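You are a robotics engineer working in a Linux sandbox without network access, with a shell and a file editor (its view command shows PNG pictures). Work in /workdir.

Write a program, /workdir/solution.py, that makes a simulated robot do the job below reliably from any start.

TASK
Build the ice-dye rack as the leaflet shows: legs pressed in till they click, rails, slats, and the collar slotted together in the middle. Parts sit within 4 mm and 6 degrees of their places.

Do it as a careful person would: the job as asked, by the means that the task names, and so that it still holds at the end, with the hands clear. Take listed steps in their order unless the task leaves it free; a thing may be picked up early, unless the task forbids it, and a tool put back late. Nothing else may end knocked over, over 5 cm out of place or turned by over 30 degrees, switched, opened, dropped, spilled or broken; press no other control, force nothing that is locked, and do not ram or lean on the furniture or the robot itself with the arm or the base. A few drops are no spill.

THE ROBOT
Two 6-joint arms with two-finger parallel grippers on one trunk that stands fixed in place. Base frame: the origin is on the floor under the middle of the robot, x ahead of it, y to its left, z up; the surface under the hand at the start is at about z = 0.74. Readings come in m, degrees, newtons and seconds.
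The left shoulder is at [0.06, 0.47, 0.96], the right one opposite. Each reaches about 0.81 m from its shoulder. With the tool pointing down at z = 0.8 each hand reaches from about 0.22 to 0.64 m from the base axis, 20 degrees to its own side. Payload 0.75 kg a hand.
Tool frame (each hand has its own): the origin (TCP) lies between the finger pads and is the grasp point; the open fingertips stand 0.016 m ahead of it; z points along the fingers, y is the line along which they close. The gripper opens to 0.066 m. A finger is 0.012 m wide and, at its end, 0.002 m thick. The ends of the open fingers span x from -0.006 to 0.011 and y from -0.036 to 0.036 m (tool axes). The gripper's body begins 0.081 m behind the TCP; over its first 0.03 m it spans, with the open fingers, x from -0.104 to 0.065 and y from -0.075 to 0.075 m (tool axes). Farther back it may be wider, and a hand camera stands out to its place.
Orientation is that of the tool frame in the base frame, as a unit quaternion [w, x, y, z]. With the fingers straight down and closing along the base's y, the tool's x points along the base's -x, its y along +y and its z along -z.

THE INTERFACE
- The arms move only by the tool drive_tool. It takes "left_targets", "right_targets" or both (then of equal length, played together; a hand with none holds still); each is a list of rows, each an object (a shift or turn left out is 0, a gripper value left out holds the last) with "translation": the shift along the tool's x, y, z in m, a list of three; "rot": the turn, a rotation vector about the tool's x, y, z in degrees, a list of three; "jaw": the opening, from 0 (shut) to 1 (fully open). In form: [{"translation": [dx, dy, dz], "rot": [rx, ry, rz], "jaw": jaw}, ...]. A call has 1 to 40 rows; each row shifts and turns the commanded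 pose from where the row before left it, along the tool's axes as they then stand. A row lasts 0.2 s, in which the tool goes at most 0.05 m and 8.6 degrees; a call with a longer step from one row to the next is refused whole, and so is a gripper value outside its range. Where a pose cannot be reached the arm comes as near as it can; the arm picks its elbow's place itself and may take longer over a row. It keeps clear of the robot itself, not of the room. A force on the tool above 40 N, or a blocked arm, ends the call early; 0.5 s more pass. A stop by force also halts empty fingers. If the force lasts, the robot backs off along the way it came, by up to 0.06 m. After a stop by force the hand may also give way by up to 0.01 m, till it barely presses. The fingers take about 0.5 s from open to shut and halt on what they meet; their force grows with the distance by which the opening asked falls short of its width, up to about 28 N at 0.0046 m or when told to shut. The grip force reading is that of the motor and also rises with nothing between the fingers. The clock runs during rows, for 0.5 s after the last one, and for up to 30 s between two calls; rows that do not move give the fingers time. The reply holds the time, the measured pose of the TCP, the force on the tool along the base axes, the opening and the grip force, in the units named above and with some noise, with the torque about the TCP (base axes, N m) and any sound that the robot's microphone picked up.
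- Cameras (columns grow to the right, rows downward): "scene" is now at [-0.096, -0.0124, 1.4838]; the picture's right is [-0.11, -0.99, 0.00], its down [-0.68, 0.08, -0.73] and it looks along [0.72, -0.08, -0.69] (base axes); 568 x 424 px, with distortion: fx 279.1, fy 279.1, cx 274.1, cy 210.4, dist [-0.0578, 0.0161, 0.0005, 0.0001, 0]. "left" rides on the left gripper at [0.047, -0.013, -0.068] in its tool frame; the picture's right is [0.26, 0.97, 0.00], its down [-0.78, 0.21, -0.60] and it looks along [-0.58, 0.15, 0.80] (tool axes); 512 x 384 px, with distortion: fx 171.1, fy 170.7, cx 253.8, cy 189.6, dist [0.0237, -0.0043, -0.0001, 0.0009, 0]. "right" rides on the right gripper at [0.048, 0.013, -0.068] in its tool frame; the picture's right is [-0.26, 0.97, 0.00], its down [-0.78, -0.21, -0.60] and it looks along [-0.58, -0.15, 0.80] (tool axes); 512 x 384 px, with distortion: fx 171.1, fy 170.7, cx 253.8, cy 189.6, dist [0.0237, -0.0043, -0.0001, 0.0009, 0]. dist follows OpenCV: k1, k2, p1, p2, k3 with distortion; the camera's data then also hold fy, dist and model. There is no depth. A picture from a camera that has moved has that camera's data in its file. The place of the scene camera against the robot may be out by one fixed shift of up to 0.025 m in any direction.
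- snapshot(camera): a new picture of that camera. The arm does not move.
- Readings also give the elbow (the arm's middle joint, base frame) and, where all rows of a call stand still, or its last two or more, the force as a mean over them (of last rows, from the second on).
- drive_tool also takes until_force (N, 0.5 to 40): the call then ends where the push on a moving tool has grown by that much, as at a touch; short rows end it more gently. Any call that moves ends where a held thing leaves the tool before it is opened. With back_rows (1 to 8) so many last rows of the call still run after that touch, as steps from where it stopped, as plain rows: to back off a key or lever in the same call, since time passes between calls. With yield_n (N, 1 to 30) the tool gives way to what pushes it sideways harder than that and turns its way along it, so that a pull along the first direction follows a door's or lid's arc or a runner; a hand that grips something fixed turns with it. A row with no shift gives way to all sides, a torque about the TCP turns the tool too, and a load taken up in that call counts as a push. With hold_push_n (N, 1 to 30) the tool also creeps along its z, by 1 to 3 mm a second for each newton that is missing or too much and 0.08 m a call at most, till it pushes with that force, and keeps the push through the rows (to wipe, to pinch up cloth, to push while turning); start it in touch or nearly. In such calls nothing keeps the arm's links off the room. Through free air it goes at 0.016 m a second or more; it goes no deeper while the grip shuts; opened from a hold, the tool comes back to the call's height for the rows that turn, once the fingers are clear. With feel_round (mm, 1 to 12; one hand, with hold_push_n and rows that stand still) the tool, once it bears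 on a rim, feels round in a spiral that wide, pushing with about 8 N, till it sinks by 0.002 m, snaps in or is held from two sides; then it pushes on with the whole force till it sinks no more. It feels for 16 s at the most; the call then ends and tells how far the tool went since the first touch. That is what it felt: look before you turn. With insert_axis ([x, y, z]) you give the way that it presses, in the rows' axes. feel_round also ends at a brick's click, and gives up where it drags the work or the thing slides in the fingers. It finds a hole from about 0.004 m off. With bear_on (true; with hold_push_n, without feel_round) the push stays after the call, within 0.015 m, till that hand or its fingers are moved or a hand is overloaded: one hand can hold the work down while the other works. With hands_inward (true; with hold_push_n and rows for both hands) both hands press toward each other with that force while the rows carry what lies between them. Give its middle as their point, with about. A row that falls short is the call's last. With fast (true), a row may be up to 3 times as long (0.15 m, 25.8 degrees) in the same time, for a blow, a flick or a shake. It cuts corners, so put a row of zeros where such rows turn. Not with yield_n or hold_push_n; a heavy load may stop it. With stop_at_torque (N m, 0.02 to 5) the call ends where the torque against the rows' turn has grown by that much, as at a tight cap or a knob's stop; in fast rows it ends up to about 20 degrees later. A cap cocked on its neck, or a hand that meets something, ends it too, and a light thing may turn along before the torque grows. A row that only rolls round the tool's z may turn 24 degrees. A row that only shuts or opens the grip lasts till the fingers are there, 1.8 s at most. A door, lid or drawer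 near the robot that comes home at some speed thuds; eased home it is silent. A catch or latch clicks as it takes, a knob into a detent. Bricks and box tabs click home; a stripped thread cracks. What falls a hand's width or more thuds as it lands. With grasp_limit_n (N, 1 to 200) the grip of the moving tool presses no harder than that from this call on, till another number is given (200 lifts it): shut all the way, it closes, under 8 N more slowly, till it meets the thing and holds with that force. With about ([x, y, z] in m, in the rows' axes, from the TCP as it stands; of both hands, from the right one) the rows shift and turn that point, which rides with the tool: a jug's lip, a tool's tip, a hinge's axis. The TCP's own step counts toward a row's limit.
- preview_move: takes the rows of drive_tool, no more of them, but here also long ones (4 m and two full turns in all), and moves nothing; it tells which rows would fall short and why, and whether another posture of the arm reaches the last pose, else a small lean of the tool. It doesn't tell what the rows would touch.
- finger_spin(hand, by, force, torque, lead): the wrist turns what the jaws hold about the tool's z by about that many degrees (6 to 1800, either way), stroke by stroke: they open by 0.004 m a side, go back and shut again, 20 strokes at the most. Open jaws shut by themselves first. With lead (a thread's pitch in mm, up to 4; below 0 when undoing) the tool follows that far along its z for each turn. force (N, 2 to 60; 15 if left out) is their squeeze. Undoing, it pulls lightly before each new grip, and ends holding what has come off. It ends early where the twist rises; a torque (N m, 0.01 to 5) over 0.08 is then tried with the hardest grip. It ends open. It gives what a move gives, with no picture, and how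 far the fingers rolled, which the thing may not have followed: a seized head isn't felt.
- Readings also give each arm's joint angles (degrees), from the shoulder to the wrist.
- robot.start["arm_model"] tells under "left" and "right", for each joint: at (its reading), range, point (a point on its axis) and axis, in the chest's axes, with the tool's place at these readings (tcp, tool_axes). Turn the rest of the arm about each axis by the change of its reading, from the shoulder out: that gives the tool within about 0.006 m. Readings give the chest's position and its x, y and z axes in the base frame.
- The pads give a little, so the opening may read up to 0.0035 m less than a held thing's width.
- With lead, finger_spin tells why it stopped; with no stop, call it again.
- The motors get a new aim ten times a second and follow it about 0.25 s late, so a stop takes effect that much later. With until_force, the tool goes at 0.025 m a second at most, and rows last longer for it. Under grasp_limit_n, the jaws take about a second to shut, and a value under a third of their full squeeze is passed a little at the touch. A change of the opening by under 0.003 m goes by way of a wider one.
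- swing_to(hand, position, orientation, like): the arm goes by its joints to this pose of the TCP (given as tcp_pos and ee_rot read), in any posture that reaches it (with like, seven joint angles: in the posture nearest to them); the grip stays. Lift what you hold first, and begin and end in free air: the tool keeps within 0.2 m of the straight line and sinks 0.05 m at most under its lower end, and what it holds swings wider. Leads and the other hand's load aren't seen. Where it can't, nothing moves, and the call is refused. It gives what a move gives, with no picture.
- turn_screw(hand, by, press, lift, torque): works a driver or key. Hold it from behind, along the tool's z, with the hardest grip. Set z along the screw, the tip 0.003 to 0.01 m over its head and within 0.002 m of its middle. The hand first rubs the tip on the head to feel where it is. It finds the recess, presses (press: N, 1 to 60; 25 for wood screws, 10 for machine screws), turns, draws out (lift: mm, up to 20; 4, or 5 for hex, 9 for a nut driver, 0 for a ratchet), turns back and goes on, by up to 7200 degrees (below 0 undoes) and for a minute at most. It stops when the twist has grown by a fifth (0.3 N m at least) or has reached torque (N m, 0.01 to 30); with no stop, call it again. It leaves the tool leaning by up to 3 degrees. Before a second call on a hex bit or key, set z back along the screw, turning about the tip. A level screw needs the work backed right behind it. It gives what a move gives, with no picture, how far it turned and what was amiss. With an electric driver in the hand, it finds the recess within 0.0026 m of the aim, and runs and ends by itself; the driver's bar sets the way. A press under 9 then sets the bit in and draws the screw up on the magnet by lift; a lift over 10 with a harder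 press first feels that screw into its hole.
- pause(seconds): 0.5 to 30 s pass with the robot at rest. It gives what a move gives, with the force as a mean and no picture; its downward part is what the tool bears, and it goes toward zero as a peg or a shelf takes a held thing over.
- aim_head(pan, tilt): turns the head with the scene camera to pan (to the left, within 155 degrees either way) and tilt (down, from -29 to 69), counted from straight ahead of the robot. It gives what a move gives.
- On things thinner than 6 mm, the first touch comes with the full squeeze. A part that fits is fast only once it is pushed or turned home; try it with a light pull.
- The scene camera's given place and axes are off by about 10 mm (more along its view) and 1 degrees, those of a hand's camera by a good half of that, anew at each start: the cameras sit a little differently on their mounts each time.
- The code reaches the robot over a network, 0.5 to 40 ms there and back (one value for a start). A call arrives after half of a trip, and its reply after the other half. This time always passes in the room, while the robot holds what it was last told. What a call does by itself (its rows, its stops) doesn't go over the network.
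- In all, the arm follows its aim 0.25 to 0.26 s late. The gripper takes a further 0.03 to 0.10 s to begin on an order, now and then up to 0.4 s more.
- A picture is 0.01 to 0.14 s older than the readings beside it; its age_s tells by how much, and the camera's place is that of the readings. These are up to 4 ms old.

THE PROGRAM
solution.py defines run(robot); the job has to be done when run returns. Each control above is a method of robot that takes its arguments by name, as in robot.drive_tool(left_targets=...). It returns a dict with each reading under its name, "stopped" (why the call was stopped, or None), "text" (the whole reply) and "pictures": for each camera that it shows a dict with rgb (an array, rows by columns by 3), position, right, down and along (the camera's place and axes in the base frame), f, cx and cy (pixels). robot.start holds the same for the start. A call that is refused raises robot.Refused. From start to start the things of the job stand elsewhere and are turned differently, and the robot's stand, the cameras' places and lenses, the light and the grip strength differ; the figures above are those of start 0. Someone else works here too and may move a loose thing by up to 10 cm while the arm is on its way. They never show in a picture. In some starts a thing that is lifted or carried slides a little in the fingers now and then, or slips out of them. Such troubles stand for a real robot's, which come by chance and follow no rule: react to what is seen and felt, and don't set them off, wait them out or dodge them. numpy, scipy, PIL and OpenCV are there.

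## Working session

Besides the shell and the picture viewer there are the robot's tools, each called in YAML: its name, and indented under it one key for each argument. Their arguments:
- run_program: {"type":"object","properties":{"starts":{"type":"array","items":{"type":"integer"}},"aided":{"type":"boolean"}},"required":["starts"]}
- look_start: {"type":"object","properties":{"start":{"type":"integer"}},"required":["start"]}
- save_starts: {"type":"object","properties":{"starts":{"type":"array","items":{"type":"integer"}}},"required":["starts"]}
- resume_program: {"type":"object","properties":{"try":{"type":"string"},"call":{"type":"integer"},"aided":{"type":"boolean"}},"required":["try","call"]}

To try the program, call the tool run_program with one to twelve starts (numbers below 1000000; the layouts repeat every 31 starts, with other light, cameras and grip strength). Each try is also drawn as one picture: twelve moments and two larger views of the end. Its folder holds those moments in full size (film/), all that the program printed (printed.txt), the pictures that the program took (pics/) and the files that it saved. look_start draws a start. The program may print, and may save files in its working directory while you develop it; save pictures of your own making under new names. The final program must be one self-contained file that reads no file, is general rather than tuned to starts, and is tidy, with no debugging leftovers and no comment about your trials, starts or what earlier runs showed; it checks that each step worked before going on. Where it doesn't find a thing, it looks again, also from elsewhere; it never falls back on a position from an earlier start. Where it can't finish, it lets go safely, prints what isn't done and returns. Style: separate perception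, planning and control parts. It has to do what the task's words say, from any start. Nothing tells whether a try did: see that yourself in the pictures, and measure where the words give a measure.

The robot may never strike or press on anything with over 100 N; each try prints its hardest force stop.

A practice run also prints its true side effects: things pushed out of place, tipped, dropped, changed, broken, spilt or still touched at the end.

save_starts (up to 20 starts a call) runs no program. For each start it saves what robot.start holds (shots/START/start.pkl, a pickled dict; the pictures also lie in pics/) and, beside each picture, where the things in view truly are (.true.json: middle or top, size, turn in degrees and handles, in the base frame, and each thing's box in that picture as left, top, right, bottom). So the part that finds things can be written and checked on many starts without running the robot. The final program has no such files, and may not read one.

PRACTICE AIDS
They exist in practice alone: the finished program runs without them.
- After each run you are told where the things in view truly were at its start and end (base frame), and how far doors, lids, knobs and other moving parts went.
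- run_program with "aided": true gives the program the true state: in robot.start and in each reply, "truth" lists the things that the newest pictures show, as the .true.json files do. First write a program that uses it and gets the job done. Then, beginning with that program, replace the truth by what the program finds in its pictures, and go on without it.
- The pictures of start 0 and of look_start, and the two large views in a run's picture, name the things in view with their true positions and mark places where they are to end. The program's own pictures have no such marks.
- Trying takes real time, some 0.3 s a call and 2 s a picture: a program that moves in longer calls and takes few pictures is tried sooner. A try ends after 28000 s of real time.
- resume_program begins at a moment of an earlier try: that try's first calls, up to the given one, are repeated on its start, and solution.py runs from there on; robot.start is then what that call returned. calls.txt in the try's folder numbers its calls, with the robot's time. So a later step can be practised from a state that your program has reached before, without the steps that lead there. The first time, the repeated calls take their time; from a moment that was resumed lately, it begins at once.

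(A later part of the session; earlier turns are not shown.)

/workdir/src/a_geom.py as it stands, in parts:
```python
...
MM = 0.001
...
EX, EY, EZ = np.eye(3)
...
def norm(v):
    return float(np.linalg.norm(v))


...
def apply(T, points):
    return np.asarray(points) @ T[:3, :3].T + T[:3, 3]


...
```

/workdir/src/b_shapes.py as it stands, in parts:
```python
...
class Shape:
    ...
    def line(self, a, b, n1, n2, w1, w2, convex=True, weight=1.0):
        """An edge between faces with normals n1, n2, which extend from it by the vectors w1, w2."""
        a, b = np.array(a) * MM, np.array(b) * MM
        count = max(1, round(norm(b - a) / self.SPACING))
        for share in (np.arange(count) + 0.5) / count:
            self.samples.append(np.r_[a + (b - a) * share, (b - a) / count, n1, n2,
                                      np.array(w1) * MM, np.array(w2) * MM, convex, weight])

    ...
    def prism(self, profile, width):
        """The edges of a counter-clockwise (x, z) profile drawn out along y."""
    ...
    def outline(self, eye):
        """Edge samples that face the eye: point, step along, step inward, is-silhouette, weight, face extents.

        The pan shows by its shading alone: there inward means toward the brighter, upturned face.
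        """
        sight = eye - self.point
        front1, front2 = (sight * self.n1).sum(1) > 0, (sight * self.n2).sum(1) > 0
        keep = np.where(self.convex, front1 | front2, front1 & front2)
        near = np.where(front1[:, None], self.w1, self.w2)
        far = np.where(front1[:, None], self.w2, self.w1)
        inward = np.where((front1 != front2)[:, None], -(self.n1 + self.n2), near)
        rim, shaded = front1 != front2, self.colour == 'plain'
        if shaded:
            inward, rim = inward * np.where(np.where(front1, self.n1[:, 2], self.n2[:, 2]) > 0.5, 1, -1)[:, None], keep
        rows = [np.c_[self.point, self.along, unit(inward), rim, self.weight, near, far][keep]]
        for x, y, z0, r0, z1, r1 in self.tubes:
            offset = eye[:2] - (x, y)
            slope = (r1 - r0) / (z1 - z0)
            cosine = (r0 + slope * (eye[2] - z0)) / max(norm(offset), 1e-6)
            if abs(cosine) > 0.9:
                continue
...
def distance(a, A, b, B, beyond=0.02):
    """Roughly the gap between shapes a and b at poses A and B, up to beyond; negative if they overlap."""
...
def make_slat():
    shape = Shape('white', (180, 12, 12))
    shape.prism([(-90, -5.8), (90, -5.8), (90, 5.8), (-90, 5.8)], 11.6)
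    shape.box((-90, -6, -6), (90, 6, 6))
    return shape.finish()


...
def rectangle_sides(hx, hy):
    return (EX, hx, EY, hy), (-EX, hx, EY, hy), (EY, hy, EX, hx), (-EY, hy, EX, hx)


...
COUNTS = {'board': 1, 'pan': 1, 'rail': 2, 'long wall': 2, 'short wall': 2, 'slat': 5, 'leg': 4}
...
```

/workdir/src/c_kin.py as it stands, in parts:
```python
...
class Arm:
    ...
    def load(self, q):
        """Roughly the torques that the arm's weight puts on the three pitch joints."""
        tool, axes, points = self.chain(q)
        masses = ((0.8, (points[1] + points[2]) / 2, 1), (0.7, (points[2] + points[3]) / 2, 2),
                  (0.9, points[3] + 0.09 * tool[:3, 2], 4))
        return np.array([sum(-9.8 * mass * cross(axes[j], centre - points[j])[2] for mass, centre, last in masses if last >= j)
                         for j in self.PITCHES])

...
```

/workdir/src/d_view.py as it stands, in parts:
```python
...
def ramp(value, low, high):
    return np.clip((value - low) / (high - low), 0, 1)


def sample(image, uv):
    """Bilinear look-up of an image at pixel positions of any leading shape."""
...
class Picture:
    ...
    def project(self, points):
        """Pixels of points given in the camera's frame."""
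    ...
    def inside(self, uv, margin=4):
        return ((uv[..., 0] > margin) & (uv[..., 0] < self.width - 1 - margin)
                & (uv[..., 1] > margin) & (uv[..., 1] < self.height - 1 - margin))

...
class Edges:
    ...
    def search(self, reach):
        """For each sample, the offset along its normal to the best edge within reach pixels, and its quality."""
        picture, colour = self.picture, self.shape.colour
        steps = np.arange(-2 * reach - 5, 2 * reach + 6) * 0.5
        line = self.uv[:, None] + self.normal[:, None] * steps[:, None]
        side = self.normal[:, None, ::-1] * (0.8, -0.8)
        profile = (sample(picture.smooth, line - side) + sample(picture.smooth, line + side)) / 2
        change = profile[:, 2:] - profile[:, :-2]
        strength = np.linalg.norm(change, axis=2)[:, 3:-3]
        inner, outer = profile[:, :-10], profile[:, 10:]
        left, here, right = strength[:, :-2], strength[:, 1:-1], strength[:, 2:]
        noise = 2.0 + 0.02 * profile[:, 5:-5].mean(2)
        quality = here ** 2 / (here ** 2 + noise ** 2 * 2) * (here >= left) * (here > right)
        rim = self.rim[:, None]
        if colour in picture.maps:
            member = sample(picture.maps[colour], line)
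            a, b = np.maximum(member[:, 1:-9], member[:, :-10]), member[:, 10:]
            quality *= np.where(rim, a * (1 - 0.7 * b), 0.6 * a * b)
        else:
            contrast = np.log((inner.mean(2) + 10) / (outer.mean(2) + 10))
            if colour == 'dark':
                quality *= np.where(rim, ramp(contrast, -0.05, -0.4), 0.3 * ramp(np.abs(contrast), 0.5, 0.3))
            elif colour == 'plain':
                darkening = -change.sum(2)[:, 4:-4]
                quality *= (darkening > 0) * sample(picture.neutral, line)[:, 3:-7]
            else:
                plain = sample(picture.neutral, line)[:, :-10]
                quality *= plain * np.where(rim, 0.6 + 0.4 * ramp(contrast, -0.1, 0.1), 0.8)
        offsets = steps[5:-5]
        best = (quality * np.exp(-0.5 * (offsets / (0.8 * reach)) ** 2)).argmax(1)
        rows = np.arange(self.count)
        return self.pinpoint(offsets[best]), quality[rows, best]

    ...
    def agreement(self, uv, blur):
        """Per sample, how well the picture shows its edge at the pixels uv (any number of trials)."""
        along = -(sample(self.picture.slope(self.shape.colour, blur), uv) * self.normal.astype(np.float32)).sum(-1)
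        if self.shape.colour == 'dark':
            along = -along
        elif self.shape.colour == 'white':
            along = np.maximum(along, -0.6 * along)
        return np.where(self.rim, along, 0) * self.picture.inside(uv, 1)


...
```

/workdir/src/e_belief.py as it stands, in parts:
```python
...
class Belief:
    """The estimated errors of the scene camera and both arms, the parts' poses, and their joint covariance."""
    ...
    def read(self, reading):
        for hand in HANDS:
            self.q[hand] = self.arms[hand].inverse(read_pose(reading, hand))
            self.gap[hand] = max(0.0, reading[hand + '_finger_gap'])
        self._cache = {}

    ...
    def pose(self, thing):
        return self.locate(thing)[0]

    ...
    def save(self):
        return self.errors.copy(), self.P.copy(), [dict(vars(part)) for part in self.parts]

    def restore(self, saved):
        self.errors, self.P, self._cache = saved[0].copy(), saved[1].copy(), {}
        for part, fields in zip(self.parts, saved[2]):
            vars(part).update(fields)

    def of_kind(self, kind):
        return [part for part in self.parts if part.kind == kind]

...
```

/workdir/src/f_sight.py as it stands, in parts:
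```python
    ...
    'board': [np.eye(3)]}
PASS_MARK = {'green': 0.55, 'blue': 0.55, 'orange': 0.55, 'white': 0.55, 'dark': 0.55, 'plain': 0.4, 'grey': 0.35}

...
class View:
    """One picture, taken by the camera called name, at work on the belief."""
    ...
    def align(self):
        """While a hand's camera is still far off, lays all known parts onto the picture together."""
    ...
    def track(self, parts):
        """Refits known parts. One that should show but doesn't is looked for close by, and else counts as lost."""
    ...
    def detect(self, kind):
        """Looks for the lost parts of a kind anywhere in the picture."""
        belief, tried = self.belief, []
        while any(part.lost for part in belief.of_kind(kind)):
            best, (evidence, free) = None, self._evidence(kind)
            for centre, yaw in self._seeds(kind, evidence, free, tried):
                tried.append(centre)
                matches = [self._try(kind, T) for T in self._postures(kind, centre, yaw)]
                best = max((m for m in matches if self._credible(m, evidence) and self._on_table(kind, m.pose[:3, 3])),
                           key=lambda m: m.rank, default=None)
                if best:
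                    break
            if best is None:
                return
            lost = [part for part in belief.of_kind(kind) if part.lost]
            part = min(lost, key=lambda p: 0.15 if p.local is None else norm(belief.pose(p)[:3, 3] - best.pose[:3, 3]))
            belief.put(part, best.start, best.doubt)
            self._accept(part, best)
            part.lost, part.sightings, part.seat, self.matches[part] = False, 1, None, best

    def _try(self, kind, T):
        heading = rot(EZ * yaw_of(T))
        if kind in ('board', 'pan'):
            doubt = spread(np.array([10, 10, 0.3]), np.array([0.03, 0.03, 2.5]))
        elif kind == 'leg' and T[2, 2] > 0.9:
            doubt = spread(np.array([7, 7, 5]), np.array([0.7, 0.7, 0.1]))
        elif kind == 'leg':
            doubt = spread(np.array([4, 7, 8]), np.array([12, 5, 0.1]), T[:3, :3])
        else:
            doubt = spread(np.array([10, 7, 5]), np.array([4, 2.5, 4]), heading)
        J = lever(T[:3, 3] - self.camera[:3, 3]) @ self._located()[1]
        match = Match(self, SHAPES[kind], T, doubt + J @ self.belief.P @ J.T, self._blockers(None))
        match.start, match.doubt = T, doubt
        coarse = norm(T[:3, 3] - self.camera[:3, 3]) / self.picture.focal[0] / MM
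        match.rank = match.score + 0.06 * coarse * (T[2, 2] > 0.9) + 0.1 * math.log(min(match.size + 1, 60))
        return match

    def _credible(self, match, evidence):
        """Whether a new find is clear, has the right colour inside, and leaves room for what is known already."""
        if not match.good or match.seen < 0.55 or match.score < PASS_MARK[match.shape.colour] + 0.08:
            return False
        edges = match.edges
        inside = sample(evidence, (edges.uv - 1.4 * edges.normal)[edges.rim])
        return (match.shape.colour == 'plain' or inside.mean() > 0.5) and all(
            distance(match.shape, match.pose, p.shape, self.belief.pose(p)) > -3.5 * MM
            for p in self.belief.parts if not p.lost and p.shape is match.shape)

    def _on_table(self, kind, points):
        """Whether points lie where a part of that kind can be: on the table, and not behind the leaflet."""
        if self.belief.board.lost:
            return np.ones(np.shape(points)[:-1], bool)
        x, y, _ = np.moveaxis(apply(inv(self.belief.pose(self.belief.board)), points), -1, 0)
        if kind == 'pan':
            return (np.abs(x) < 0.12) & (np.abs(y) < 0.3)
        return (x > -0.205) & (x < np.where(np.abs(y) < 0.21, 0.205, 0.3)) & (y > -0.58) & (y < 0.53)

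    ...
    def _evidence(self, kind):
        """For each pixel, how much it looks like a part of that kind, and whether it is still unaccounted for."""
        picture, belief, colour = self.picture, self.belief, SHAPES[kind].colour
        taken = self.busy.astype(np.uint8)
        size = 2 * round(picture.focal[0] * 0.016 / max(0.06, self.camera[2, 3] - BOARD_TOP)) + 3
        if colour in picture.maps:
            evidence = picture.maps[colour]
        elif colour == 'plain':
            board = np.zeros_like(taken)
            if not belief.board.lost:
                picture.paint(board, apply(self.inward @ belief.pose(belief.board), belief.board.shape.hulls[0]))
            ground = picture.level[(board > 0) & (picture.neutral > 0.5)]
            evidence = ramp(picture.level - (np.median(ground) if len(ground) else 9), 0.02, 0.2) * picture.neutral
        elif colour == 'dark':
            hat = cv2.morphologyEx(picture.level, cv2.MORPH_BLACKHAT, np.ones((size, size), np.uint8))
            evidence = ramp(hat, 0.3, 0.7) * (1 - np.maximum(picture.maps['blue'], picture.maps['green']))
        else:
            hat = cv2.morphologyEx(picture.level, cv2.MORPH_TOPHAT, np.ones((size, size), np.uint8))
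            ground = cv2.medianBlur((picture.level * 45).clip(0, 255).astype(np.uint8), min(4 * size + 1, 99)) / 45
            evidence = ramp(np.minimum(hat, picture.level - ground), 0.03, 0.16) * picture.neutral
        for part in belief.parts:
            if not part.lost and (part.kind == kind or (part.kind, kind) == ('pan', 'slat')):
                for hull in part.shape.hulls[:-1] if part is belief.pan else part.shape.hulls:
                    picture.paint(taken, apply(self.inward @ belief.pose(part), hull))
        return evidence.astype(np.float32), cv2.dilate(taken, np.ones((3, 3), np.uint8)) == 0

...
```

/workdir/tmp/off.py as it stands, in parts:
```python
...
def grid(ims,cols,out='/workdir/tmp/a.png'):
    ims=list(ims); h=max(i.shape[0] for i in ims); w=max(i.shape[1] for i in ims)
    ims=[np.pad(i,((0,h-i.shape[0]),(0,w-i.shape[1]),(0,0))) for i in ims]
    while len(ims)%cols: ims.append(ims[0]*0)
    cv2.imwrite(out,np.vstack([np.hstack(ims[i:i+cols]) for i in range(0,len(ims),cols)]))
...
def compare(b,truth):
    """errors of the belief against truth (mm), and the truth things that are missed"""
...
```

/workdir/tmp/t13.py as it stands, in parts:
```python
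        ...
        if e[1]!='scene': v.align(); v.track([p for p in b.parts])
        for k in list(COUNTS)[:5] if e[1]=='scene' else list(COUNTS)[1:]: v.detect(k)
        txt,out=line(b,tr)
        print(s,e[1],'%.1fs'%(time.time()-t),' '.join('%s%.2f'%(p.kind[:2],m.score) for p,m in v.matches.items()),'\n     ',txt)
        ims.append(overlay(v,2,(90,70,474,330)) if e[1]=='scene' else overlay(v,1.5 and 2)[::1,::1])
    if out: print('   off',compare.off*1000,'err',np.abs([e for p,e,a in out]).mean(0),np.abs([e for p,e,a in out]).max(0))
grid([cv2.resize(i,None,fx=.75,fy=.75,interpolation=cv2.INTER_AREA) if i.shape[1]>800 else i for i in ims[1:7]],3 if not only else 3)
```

View /workdir/tmp/a.png

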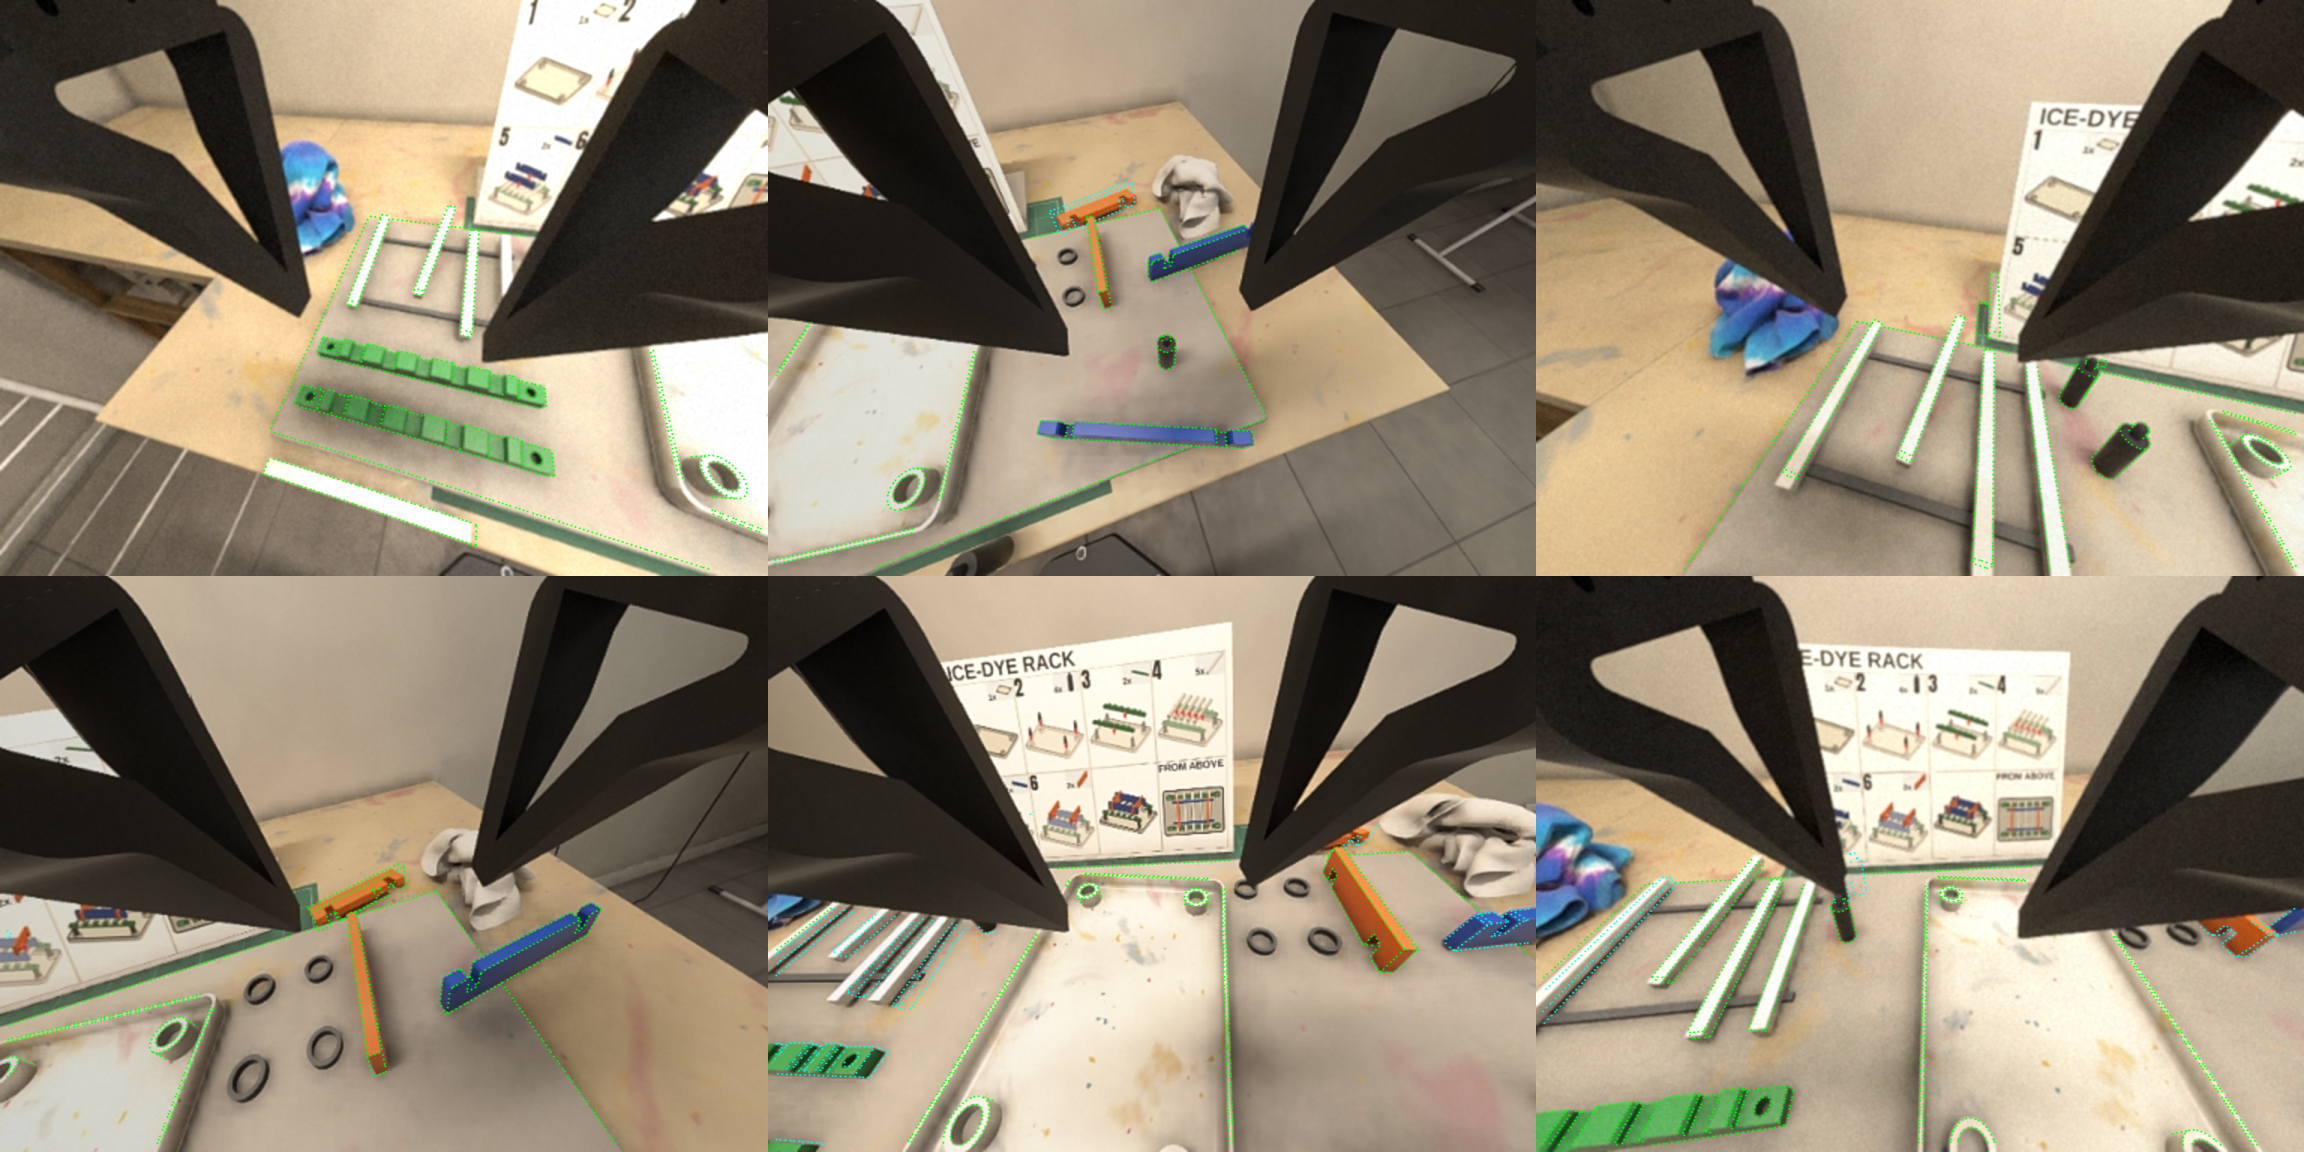

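```bash
cd /workdir && cat > tmp/t15.py <<'EOF'
exec(open('/workdir/tmp/off.py').read())
ims=[]
for s in (31,33,39,44,49,57):
    log=pickle.load(open(f'runs/010_start{s}/log.pkl','rb'))
    sn=[e for e in log[1:] if e[0]=='snap' and e[1]=='left']
    for e,box in zip(sn[1:],((150,190,400,384),(0,170,250,364))):
        im=np.array(e[3]['rgb'])[::-1,::-1,::-1].astype(np.uint8)[box[1]:box[3],box[0]:box[2]]
        ims.append(cv2.resize(im,None,fx=2,fy=2,interpolation=cv2.INTER_CUBIC))
grid(ims,4)
EOF
timeout 100 python3 tmp/t15.py
```

```text
(no output)
```

View /workdir/tmp/a.png

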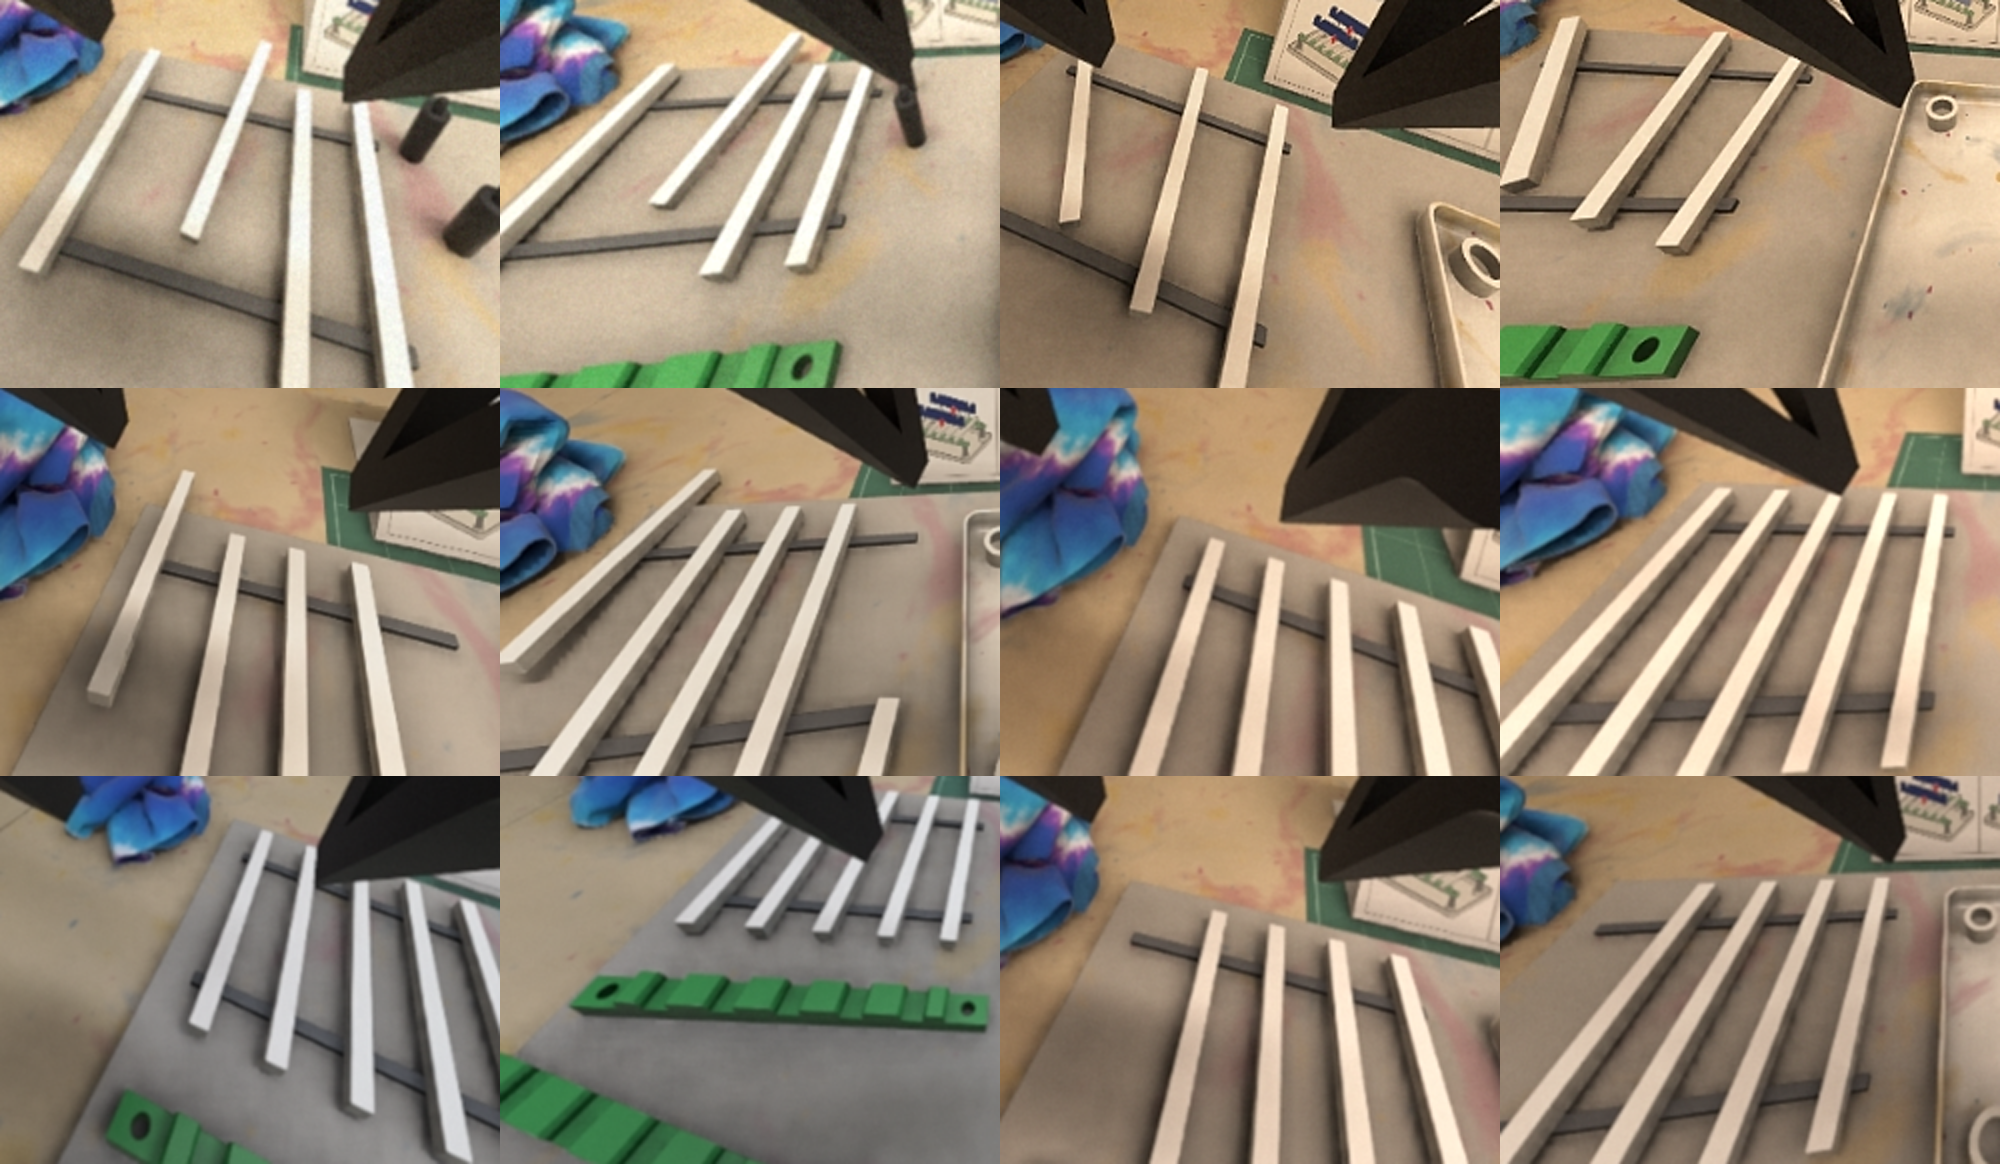

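```bash
cd /workdir && python3 - <<'EOF'
s=open('src/b_shapes.py').read()
s=s.replace("The pan shows by its shading alone: there inward means toward the brighter, upturned face.","The pale parts show by their shading alone: there inward means toward the brighter, upturned face.")
s=s.replace("self.colour == 'plain'\n","self.colour in ('white', 'plain')\n")
s=s.replace('''    shape.prism([(-90, -5.8), (90, -5.8), (90, 5.8), (-90, 5.8)], 11.6)
''','''    for out, reach, run, span in rectangle_sides(89.8, 5.8):
        middle = out * reach + EZ * 6
        shape.line(middle - run * span, middle + run * span, EZ, out, -out * 12, -EZ * 12)
''')
open('src/b_shapes.py','w').write(s)
s=open('src/d_view.py').read()
old=s[s.index("        else:\n            contrast = np.log("):s.index("        offsets = steps[5:-5]")]
new='''        elif colour == 'dark':
            contrast = np.log((profile[:, :-10].mean(2) + 10) / (profile[:, 10:].mean(2) + 10))
            quality *= np.where(rim, ramp(contrast, -0.05, -0.4), 0.3 * ramp(np.abs(contrast), 0.5, 0.3))
        else:
            quality *= (change.sum(2)[:, 4:-4] < 0) * sample(picture.neutral, line)[:, 3:-7]
'''
s=s.replace(old,new).replace("        inner, outer = profile[:, :-10], profile[:, 10:]\n","")
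old=s[s.index("        if self.shape.colour == 'dark':\n            along = -along"):s.index("        return np.where(self.rim, along, 0)")]
s=s.replace(old,"").replace("return np.where(self.rim, along, 0) *","return np.where(self.rim, -along if self.shape.colour == 'dark' else along, 0) *")
open('src/d_view.py','w').write(s)
s=open('src/f_sight.py').read()
s=s.replace("evidence = ramp(np.minimum(hat, picture.level - ground), 0.03, 0.16) * picture.neutral","evidence = ramp(np.minimum(hat, picture.level - ground), 0.04, 0.18) * picture.neutral")
s=s.replace('''        return (match.shape.colour == 'plain' or inside.mean() > 0.5) and all(''','''        match.fill = inside.mean()
        return (match.shape.colour == 'plain' or inside.mean() > 0.5) and all(''')
open('src/f_sight.py','w').write(s)
EOF
cat > tmp/t16.py <<'EOF'
exec(open('/workdir/tmp/off.py').read())
def all_truth(log,s):
    tr=json.load(open(glob.glob(f'shots/{s%31}/pics/*scene.true.json')[0])); tr=tr if isinstance(tr,list) else tr['things']
    for e in log[1:]:
        if e[0]=='snap':
            for t in e[5]:
                if not any(u['name']==t['name'] and norm(np.array(u['centre'])-t['centre'])<0.012 for u in tr): tr.append(t)
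    return tr
rec=[]
for s in map(int,sys.argv[2:]):
    log=pickle.load(open(f'runs/010_start{s}/log.pkl','rb')); b=Belief(log[0][1]); tr=all_truth(log,s)
    for e in log[1:]:
        if e[0]!='snap': continue
        b.read(e[4]); v=View(b,e[1],e[3])
        if e[1]!='scene': v.align(); v.track([p for p in b.parts])
        for k in list(COUNTS)[:5]: v.detect(k)
        saved=b.save()
        for k in ('slat','leg'):
            v.detect(k)
            out,missed,false=compare(b,tr); good={p for p,_,_ in out}
            for p in b.of_kind(k):
                if p.lost: continue
                m=v.matches[p]; ed=m.edges; P=v.picture; T=m.pose
                inn=ed.uv[ed.rim]-1.4*ed.normal[ed.rim]; outp=ed.uv[ed.rim]+2.5*ed.normal[ed.rim]
                d=sample(P.level,inn)-sample(P.level,outp)
                c=P.project(apply(v.inward,T[:3,3])).astype(int)
                crop=np.pad(P.rgb,((60,60),(60,60),(0,0)))[max(0,c[1]+20):c[1]+100,max(0,c[0]+20):c[0]+100].astype(np.uint8)
                rec.append((k,e[1]=='scene',p in good,m.score,m.balance,m.fill,np.percentile(d,[15,50,85]),sample(P.maps['grey'],inn).mean(),m.size,m.seen,T[2,2],crop,s))
        b.restore(saved)
pickle.dump(rec,open(sys.argv[1],'wb'))
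EOF
(timeout 500 python3 tmp/t16.py tmp/r1.pkl 31 32 33 36 39 42 & timeout 500 python3 tmp/t16.py tmp/r2.pkl 44 49 50 56 57 59; wait)
cat > tmp/t17.py <<'EOF'
exec(open('/workdir/tmp/off.py').read())
rec=pickle.load(open('tmp/r1.pkl','rb'))+pickle.load(open('tmp/r2.pkl','rb'))
for k in('slat','leg'):
  for sc in(True,False):
    for g in(True,False):
        r=[x for x in rec if x[:3]==(k,sc,g)]
        if not r: continue
        a=np.array([[x[3],x[4],x[5],*x[6],x[7],x[8],x[9],x[10]] for x in r])
        print(k,'scene' if sc else 'hand',g,len(r),'score bal fill d15 d50 d85 grey size seen up'); print(np.percentile(a,[3,15,50,85,97],axis=0))
grid([cv2.resize(x[11][:,:,::-1],(160,160)) for x in rec if not x[2] and x[11].size][:96],12)
EOF
python3 tmp/t17.py
```

```text
slat scene True 57 score bal fill d15 d50 d85 grey size seen up
[[ 0.94  1.    0.98  0.23  0.31  0.52  0.95 48.    1.    1.  ]
 [ 0.94  1.    0.99  0.34  0.43  0.62  0.98 50.4   1.    1.  ]
 [ 0.95  1.    1.    0.42  0.51  0.72  1.   58.    1.    1.  ]
 [ 0.96  1.    1.    0.48  0.58  0.81  1.   62.    1.    1.  ]
 [ 0.96  1.    1.    0.54  0.7   0.86  1.   73.64  1.    1.  ]]
slat scene False 25 score bal fill d15 d50 d85 grey size seen up
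[[ 0.64  0.33  0.74 -0.01  0.1   0.39  0.01 36.72  1.    1.  ]
 [ 0.73  0.39  0.78 -0.    0.12  0.52  0.01 43.    1.    1.  ]
 [ 0.78  0.57  0.96  0.06  0.37  0.67  0.99 83.    1.    1.  ]
 [ 0.91  0.75  0.99  0.42  0.66  0.97  1.   94.    1.    1.  ]
 [ 0.94  0.83  1.    0.58  0.75  1.08  1.   96.12  1.    1.  ]]
slat hand True 138 score bal fill d15 d50 d85 grey size seen up
[[  0.87   0.57   0.9    0.12   0.44   0.56   0.42  82.66   0.61   1.  ]
 [  0.95   0.85   0.99   0.36   0.53   0.71   0.86  97.     0.72   1.  ]
 [  0.98   1.     1.     0.46   0.64   0.81   1.   160.     0.98   1.  ]
 [  0.98   1.     1.     0.54   0.71   1.     1.   190.     1.     1.  ]
 [  0.99   1.     1.     0.57   0.81   1.15   1.   208.89   1.     1.  ]]
slat hand False 37 score bal fill d15 d50 d85 grey size seen up
[[  0.68   0.33   0.63  -0.08   0.04   0.47   0.59  65.96   0.61   0.98]
 [  0.73   0.4    0.74  -0.     0.24   0.62   0.73  84.     0.78   1.  ]
 [  0.79   0.7    0.88   0.01   0.47   0.83   0.95 161.     0.94   1.  ]
 [  0.92   0.88   0.99   0.37   0.6    1.01   1.   185.8    1.     1.  ]
 [  0.97   1.     1.     0.61   0.75   1.19   1.   213.52   1.     1.  ]]
leg scene True 44 score bal fill d15 d50 d85 grey size seen up
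[[ 0.7   0.76  0.89 -1.31 -1.19 -1.05  0.09 22.29  0.84 -0.05]
 [ 0.76  0.82  0.95 -1.26 -1.1  -0.94  0.41 24.    0.94  1.  ]
 [ 0.83  0.89  0.99 -1.15 -1.02 -0.78  0.62 28.    1.    1.  ]
 [ 0.87  0.96  1.   -1.03 -0.85 -0.58  0.9  31.55  1.    1.  ]
 [ 0.88  1.    1.   -0.94 -0.72 -0.42  0.97 33.71  1.    1.  ]]
leg scene False 13 score bal fill d15 d50 d85 grey size seen up
[[ 0.63  0.33  0.57 -1.11 -0.97 -0.81  0.   15.72  0.56 -0.02]
 [ 0.64  0.35  0.65 -0.81 -0.72 -0.53  0.   17.8   0.58 -0.01]
 [ 0.68  0.72  0.79 -0.73 -0.54 -0.2   0.62 25.    1.    0.01]
 [ 0.76  0.86  0.86 -0.63 -0.46 -0.11  0.85 27.2   1.    0.11]
 [ 0.83  0.92  0.95 -0.62 -0.42 -0.06  0.93 30.56  1.    0.68]]
leg hand True 68 score bal fill d15 d50 d85 grey size seen up
[[  0.71   0.58   0.68  -1.3   -1.09  -0.86   0.52  40.     0.78  -0.1 ]
 [  0.79   0.8    0.82  -1.11  -0.93  -0.73   0.73  45.     0.9    1.  ]
 [  0.86   0.89   0.97  -0.97  -0.81  -0.56   0.97  54.     1.     1.  ]
 [  0.91   0.96   0.99  -0.79  -0.65  -0.34   1.    82.95   1.     1.  ]
 [  0.92   1.     1.    -0.69  -0.52  -0.13   1.   105.99   1.     1.  ]]
leg hand False 88 score bal fill d15 d50 d85 grey size seen up
[[ 0.64  0.3   0.52 -1.15 -0.97 -0.63  0.   30.83  0.57 -0.17]
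 [ 0.65  0.34  0.58 -0.92 -0.74 -0.41  0.14 42.05  0.66 -0.05]
 [ 0.69  0.45  0.75 -0.66 -0.52 -0.25  0.66 53.    0.94  0.01]
 [ 0.81  0.83  0.96 -0.54 -0.39 -0.08  0.99 80.9   1.    1.  ]
 [ 0.89  0.9   0.99 -0.46 -0.31 -0.03  1.   96.34  1.    1.  ]]
```

View /workdir/tmp/a.png

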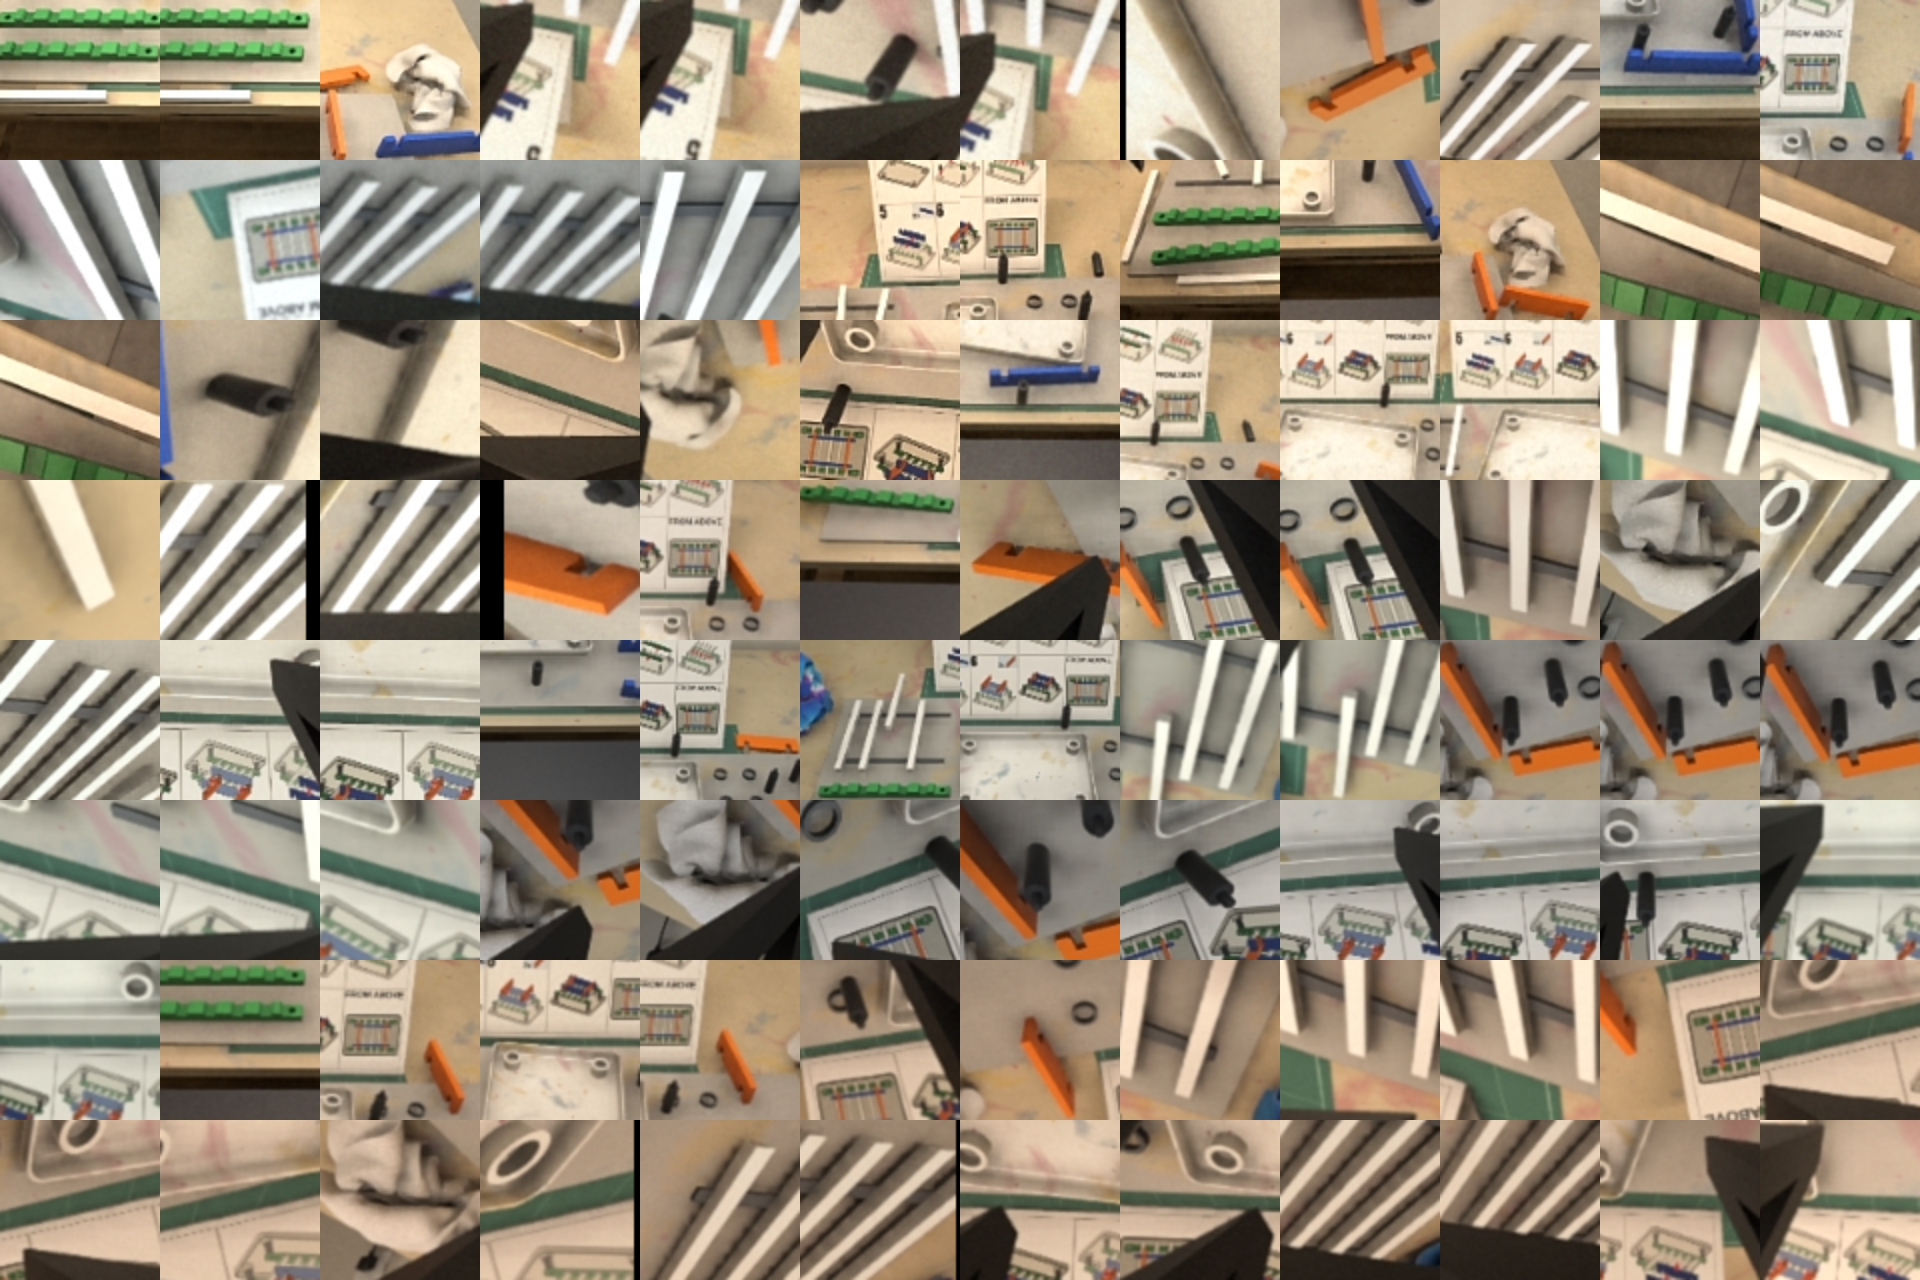

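```bash
cd /workdir && python3 - <<'EOF'
s=open('src/f_sight.py').read()
old=s[s.index("    def _credible("):s.index("    def _on_table(")]
new='''    def _credible(self, match, evidence):
        """Whether a new find is clear, has the right colour inside, and leaves room for what is known already."""
        score, balance = FIND_MARK[match.shape.colour]
        if not match.good or match.seen < 0.6 or match.score < score or match.balance < balance:
            return False
        edges = match.edges
        inside = sample(evidence, (edges.uv - 1.4 * edges.normal)[edges.rim])
        return (match.shape.colour == 'plain' or inside.mean() > 0.55) and all(
            distance(match.shape, match.pose, p.shape, self.belief.pose(p)) > -3.5 * MM
            for p in self.belief.parts if not p.lost and p.shape is match.shape)

'''
s=s.replace(old,new)
s=s.replace("self._credible(m, evidence) and","self._credible(m, evidence * free) and")
s=s.replace("PASS_MARK = {'green': 0.55, 'blue': 0.55, 'orange': 0.55, 'white': 0.55, 'dark': 0.55, 'plain': 0.4, 'grey': 0.35}",
"""PASS_MARK = {'green': 0.6, 'blue': 0.62, 'orange': 0.62, 'white': 0.55, 'dark': 0.58, 'plain': 0.5, 'grey': 0.4}
FIND_MARK = {'green': (0.7, 0.5), 'blue': (0.7, 0.5), 'orange': (0.68, 0.5), 'white': (0.88, 0.88), 'dark': (0.7, 0.65),
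             'plain': (0.58, 0.4), 'grey': (0.45, 0.3)}""")
s=s.replace("evidence = ramp(hat, 0.3, 0.7) * (1 - np.maximum(picture.maps['blue'], picture.maps['green']))",
"evidence = ramp(hat, 0.25, 0.6) * ramp(np.median(picture.level[~self.busy]) - picture.level, 0.55, 0.9)\n            evidence *= 1 - np.maximum(picture.maps['blue'], picture.maps['green'])")
s=s.replace("match.score + 0.06 * coarse * (T[2, 2] > 0.9) +","match.score + (0.05 + 0.035 * coarse) * (T[2, 2] > 0.9) +")
open('src/f_sight.py','w').write(s)
s=open('tmp/t13.py').read()
s=s.replace("for k in list(COUNTS)[:5] if e[1]=='scene' else list(COUNTS)[1:]: v.detect(k)","for k in list(COUNTS)[e[1]!='scene':]: v.detect(k)")
s=s.replace("        print(s,e[1],","        if os.environ.get('V') or e is log[-1]: print(s,e[1],")
s=s.replace("    if out: print(","    print('   sight',[(p.kind[:2],p.sightings) for p in b.parts if not p.lost and p.sightings<2],'worst',[(p.kind[:2],e.round().tolist()) for p,e,a in out if norm(e)>12])\n    if out: print(")
open('tmp/t13.py','w').write(s)
EOF
(timeout 500 python3 tmp/t13.py 31 32 33 36 39 42 > tmp/o1 & timeout 500 python3 tmp/t13.py 44 49 50 56 57 59 > tmp/o2; wait); cat tmp/o1 tmp/o2
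```

```text
31 left 1.7s bo0.85 pa0.91 ra0.88 sl0.98 sl0.98 sl0.98 le0.81 
      miss [] false [] post []
   sight [('bo', np.int64(1)), ('le', np.int64(1))] worst []
   off [-6.46  7.81  0.21] err [1.38 0.6  0.49] [6.08 3.29 1.15]
32 left 2.4s bo0.83 pa0.90 ra0.83 ra0.82 sl0.93 sl0.98 sl0.97 sl0.98 sl0.98 
      miss [] false [] post [('leg', 91)]
   sight [('bo', np.int64(1)), ('sh', 1), ('le', 1), ('le', 1)] worst [('le', [23.0, -3.0, -24.0])]
   off [17.21 15.15 -0.81] err [4.01 1.42 2.6 ] [22.87  4.12 24.29]
33 left 1.7s bo0.80 pa0.94 ra0.85 lo0.97 sl0.98 sl0.98 le0.67 
      miss ['sl'] false [] post []
   sight [('bo', np.int64(1)), ('sl', 1), ('le', 1), ('le', 1)] worst [('le', [-6.0, 7.0, 8.0])]
   off [ 2.2  29.14  0.03] err [4.98 2.88 2.53] [10.46  8.53  7.99]
36 left 1.7s bo0.87 pa0.91 sl0.98 sl0.98 sl0.99 sl0.99 
      miss ['le'] false [] post [('leg', 85)]
   sight [('bo', np.int64(1)), ('lo', np.int64(1))] worst [('le', [20.0, -8.0, -20.0]), ('le', [-13.0, -2.0, 5.0])]
   off [-10.15  -4.85   0.15] err [5.99 1.55 2.22] [20.2   7.5  20.08]
39 left 1.7s bo0.66 pa0.93 sl0.99 sl0.99 sl0.99 sl0.95 sl0.98 
      miss [] false [('leg', [0.415, -0.51, 0.755])] post []
   sight [('bo', np.int64(1)), ('ra', np.int64(1)), ('le', 1), ('le', 1)] worst []
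   off [-12.1   10.23  -0.08] err [2.7  1.18 0.67] [5.41 3.72 5.01]
42 left 1.8s bo0.88 pa0.93 sl0.98 sl0.98 sl0.99 sl0.97 
      miss [] false [] post [('short wall', -88)]
   sight [('bo', np.int64(1))] worst [('sh', [-9.0, 2.0, 10.0])]
   off [ 3.75 13.18  0.36] err [2.11 0.79 1.39] [ 8.93  2.42 10.13]
44 left 2.3s bo0.89 pa0.95 sl0.98 sl0.98 sl0.99 sl0.98 sl0.98 
      miss ['le'] false [] post []
   sight [('bo', np.int64(1)), ('le', 1), ('le', 1)] worst []
   off [-2.83  9.83  0.09] err [0.72 0.6  1.25] [3.45 1.58 6.53]
49 left 1.5s bo0.79 pa0.85 ra0.86 ra0.86 sl0.97 sl0.96 sl0.97 sl0.97 sl0.96 le0.90 
      miss [] false [('leg', [0.597, -0.323, 0.755])] post []
   sight [('bo', np.int64(1)), ('le', 1)] worst []
   off [15.8   5.58 -1.25] err [0.67 1.25 0.76] [2.06 2.55 3.46]
50 left 1.8s bo0.81 pa0.90 ra0.88 lo0.96 sl0.98 sl0.98 sl0.98 sl0.98 
      miss [] false [] post []
   sight [('bo', np.int64(1)), ('sh', 1)] worst []
   off [-14.74  15.     0.  ] err [2.63 0.97 0.89] [5.2  2.93 3.81]
56 left 2.5s bo0.62 pa0.79 sl0.98 sl0.96 sl0.98 sl0.99 sl0.98 
      miss [] false [] post []
   sight [('sh', np.int64(1))] worst []
   off [39.   -1.27 -0.97] err [2.53 1.17 1.3 ] [4.77 4.03 3.18]
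57 left 1.5s bo0.82 pa0.90 sl0.98 sl0.98 sl0.98 sl0.99 
      miss [] false [] post [('short wall', -89)]
   sight [('bo', np.int64(1)), ('ra', 1), ('lo', np.int64(1)), ('le', 1)] worst [('sh', [-11.0, 0.0, 7.0])]
   off [11.96 17.46  0.55] err [1.42 0.71 2.22] [11.39  2.57  6.94]
59 left 1.8s bo0.76 pa0.93 lo0.94 sl0.98 sl0.99 sl0.98 sl0.98 sl0.96 
      miss ['le'] false [] post [('short wall', -89), ('leg', 88)]
   sight [('bo', np.int64(1)), ('le', 1), ('le', 1)] worst [('sh', [-13.0, -3.0, 10.0]), ('le', [28.0, -1.0, -25.0])]
   off [13.1  12.03  0.64] err [4.11 0.6  3.62] [28.37  2.73 24.55]
```

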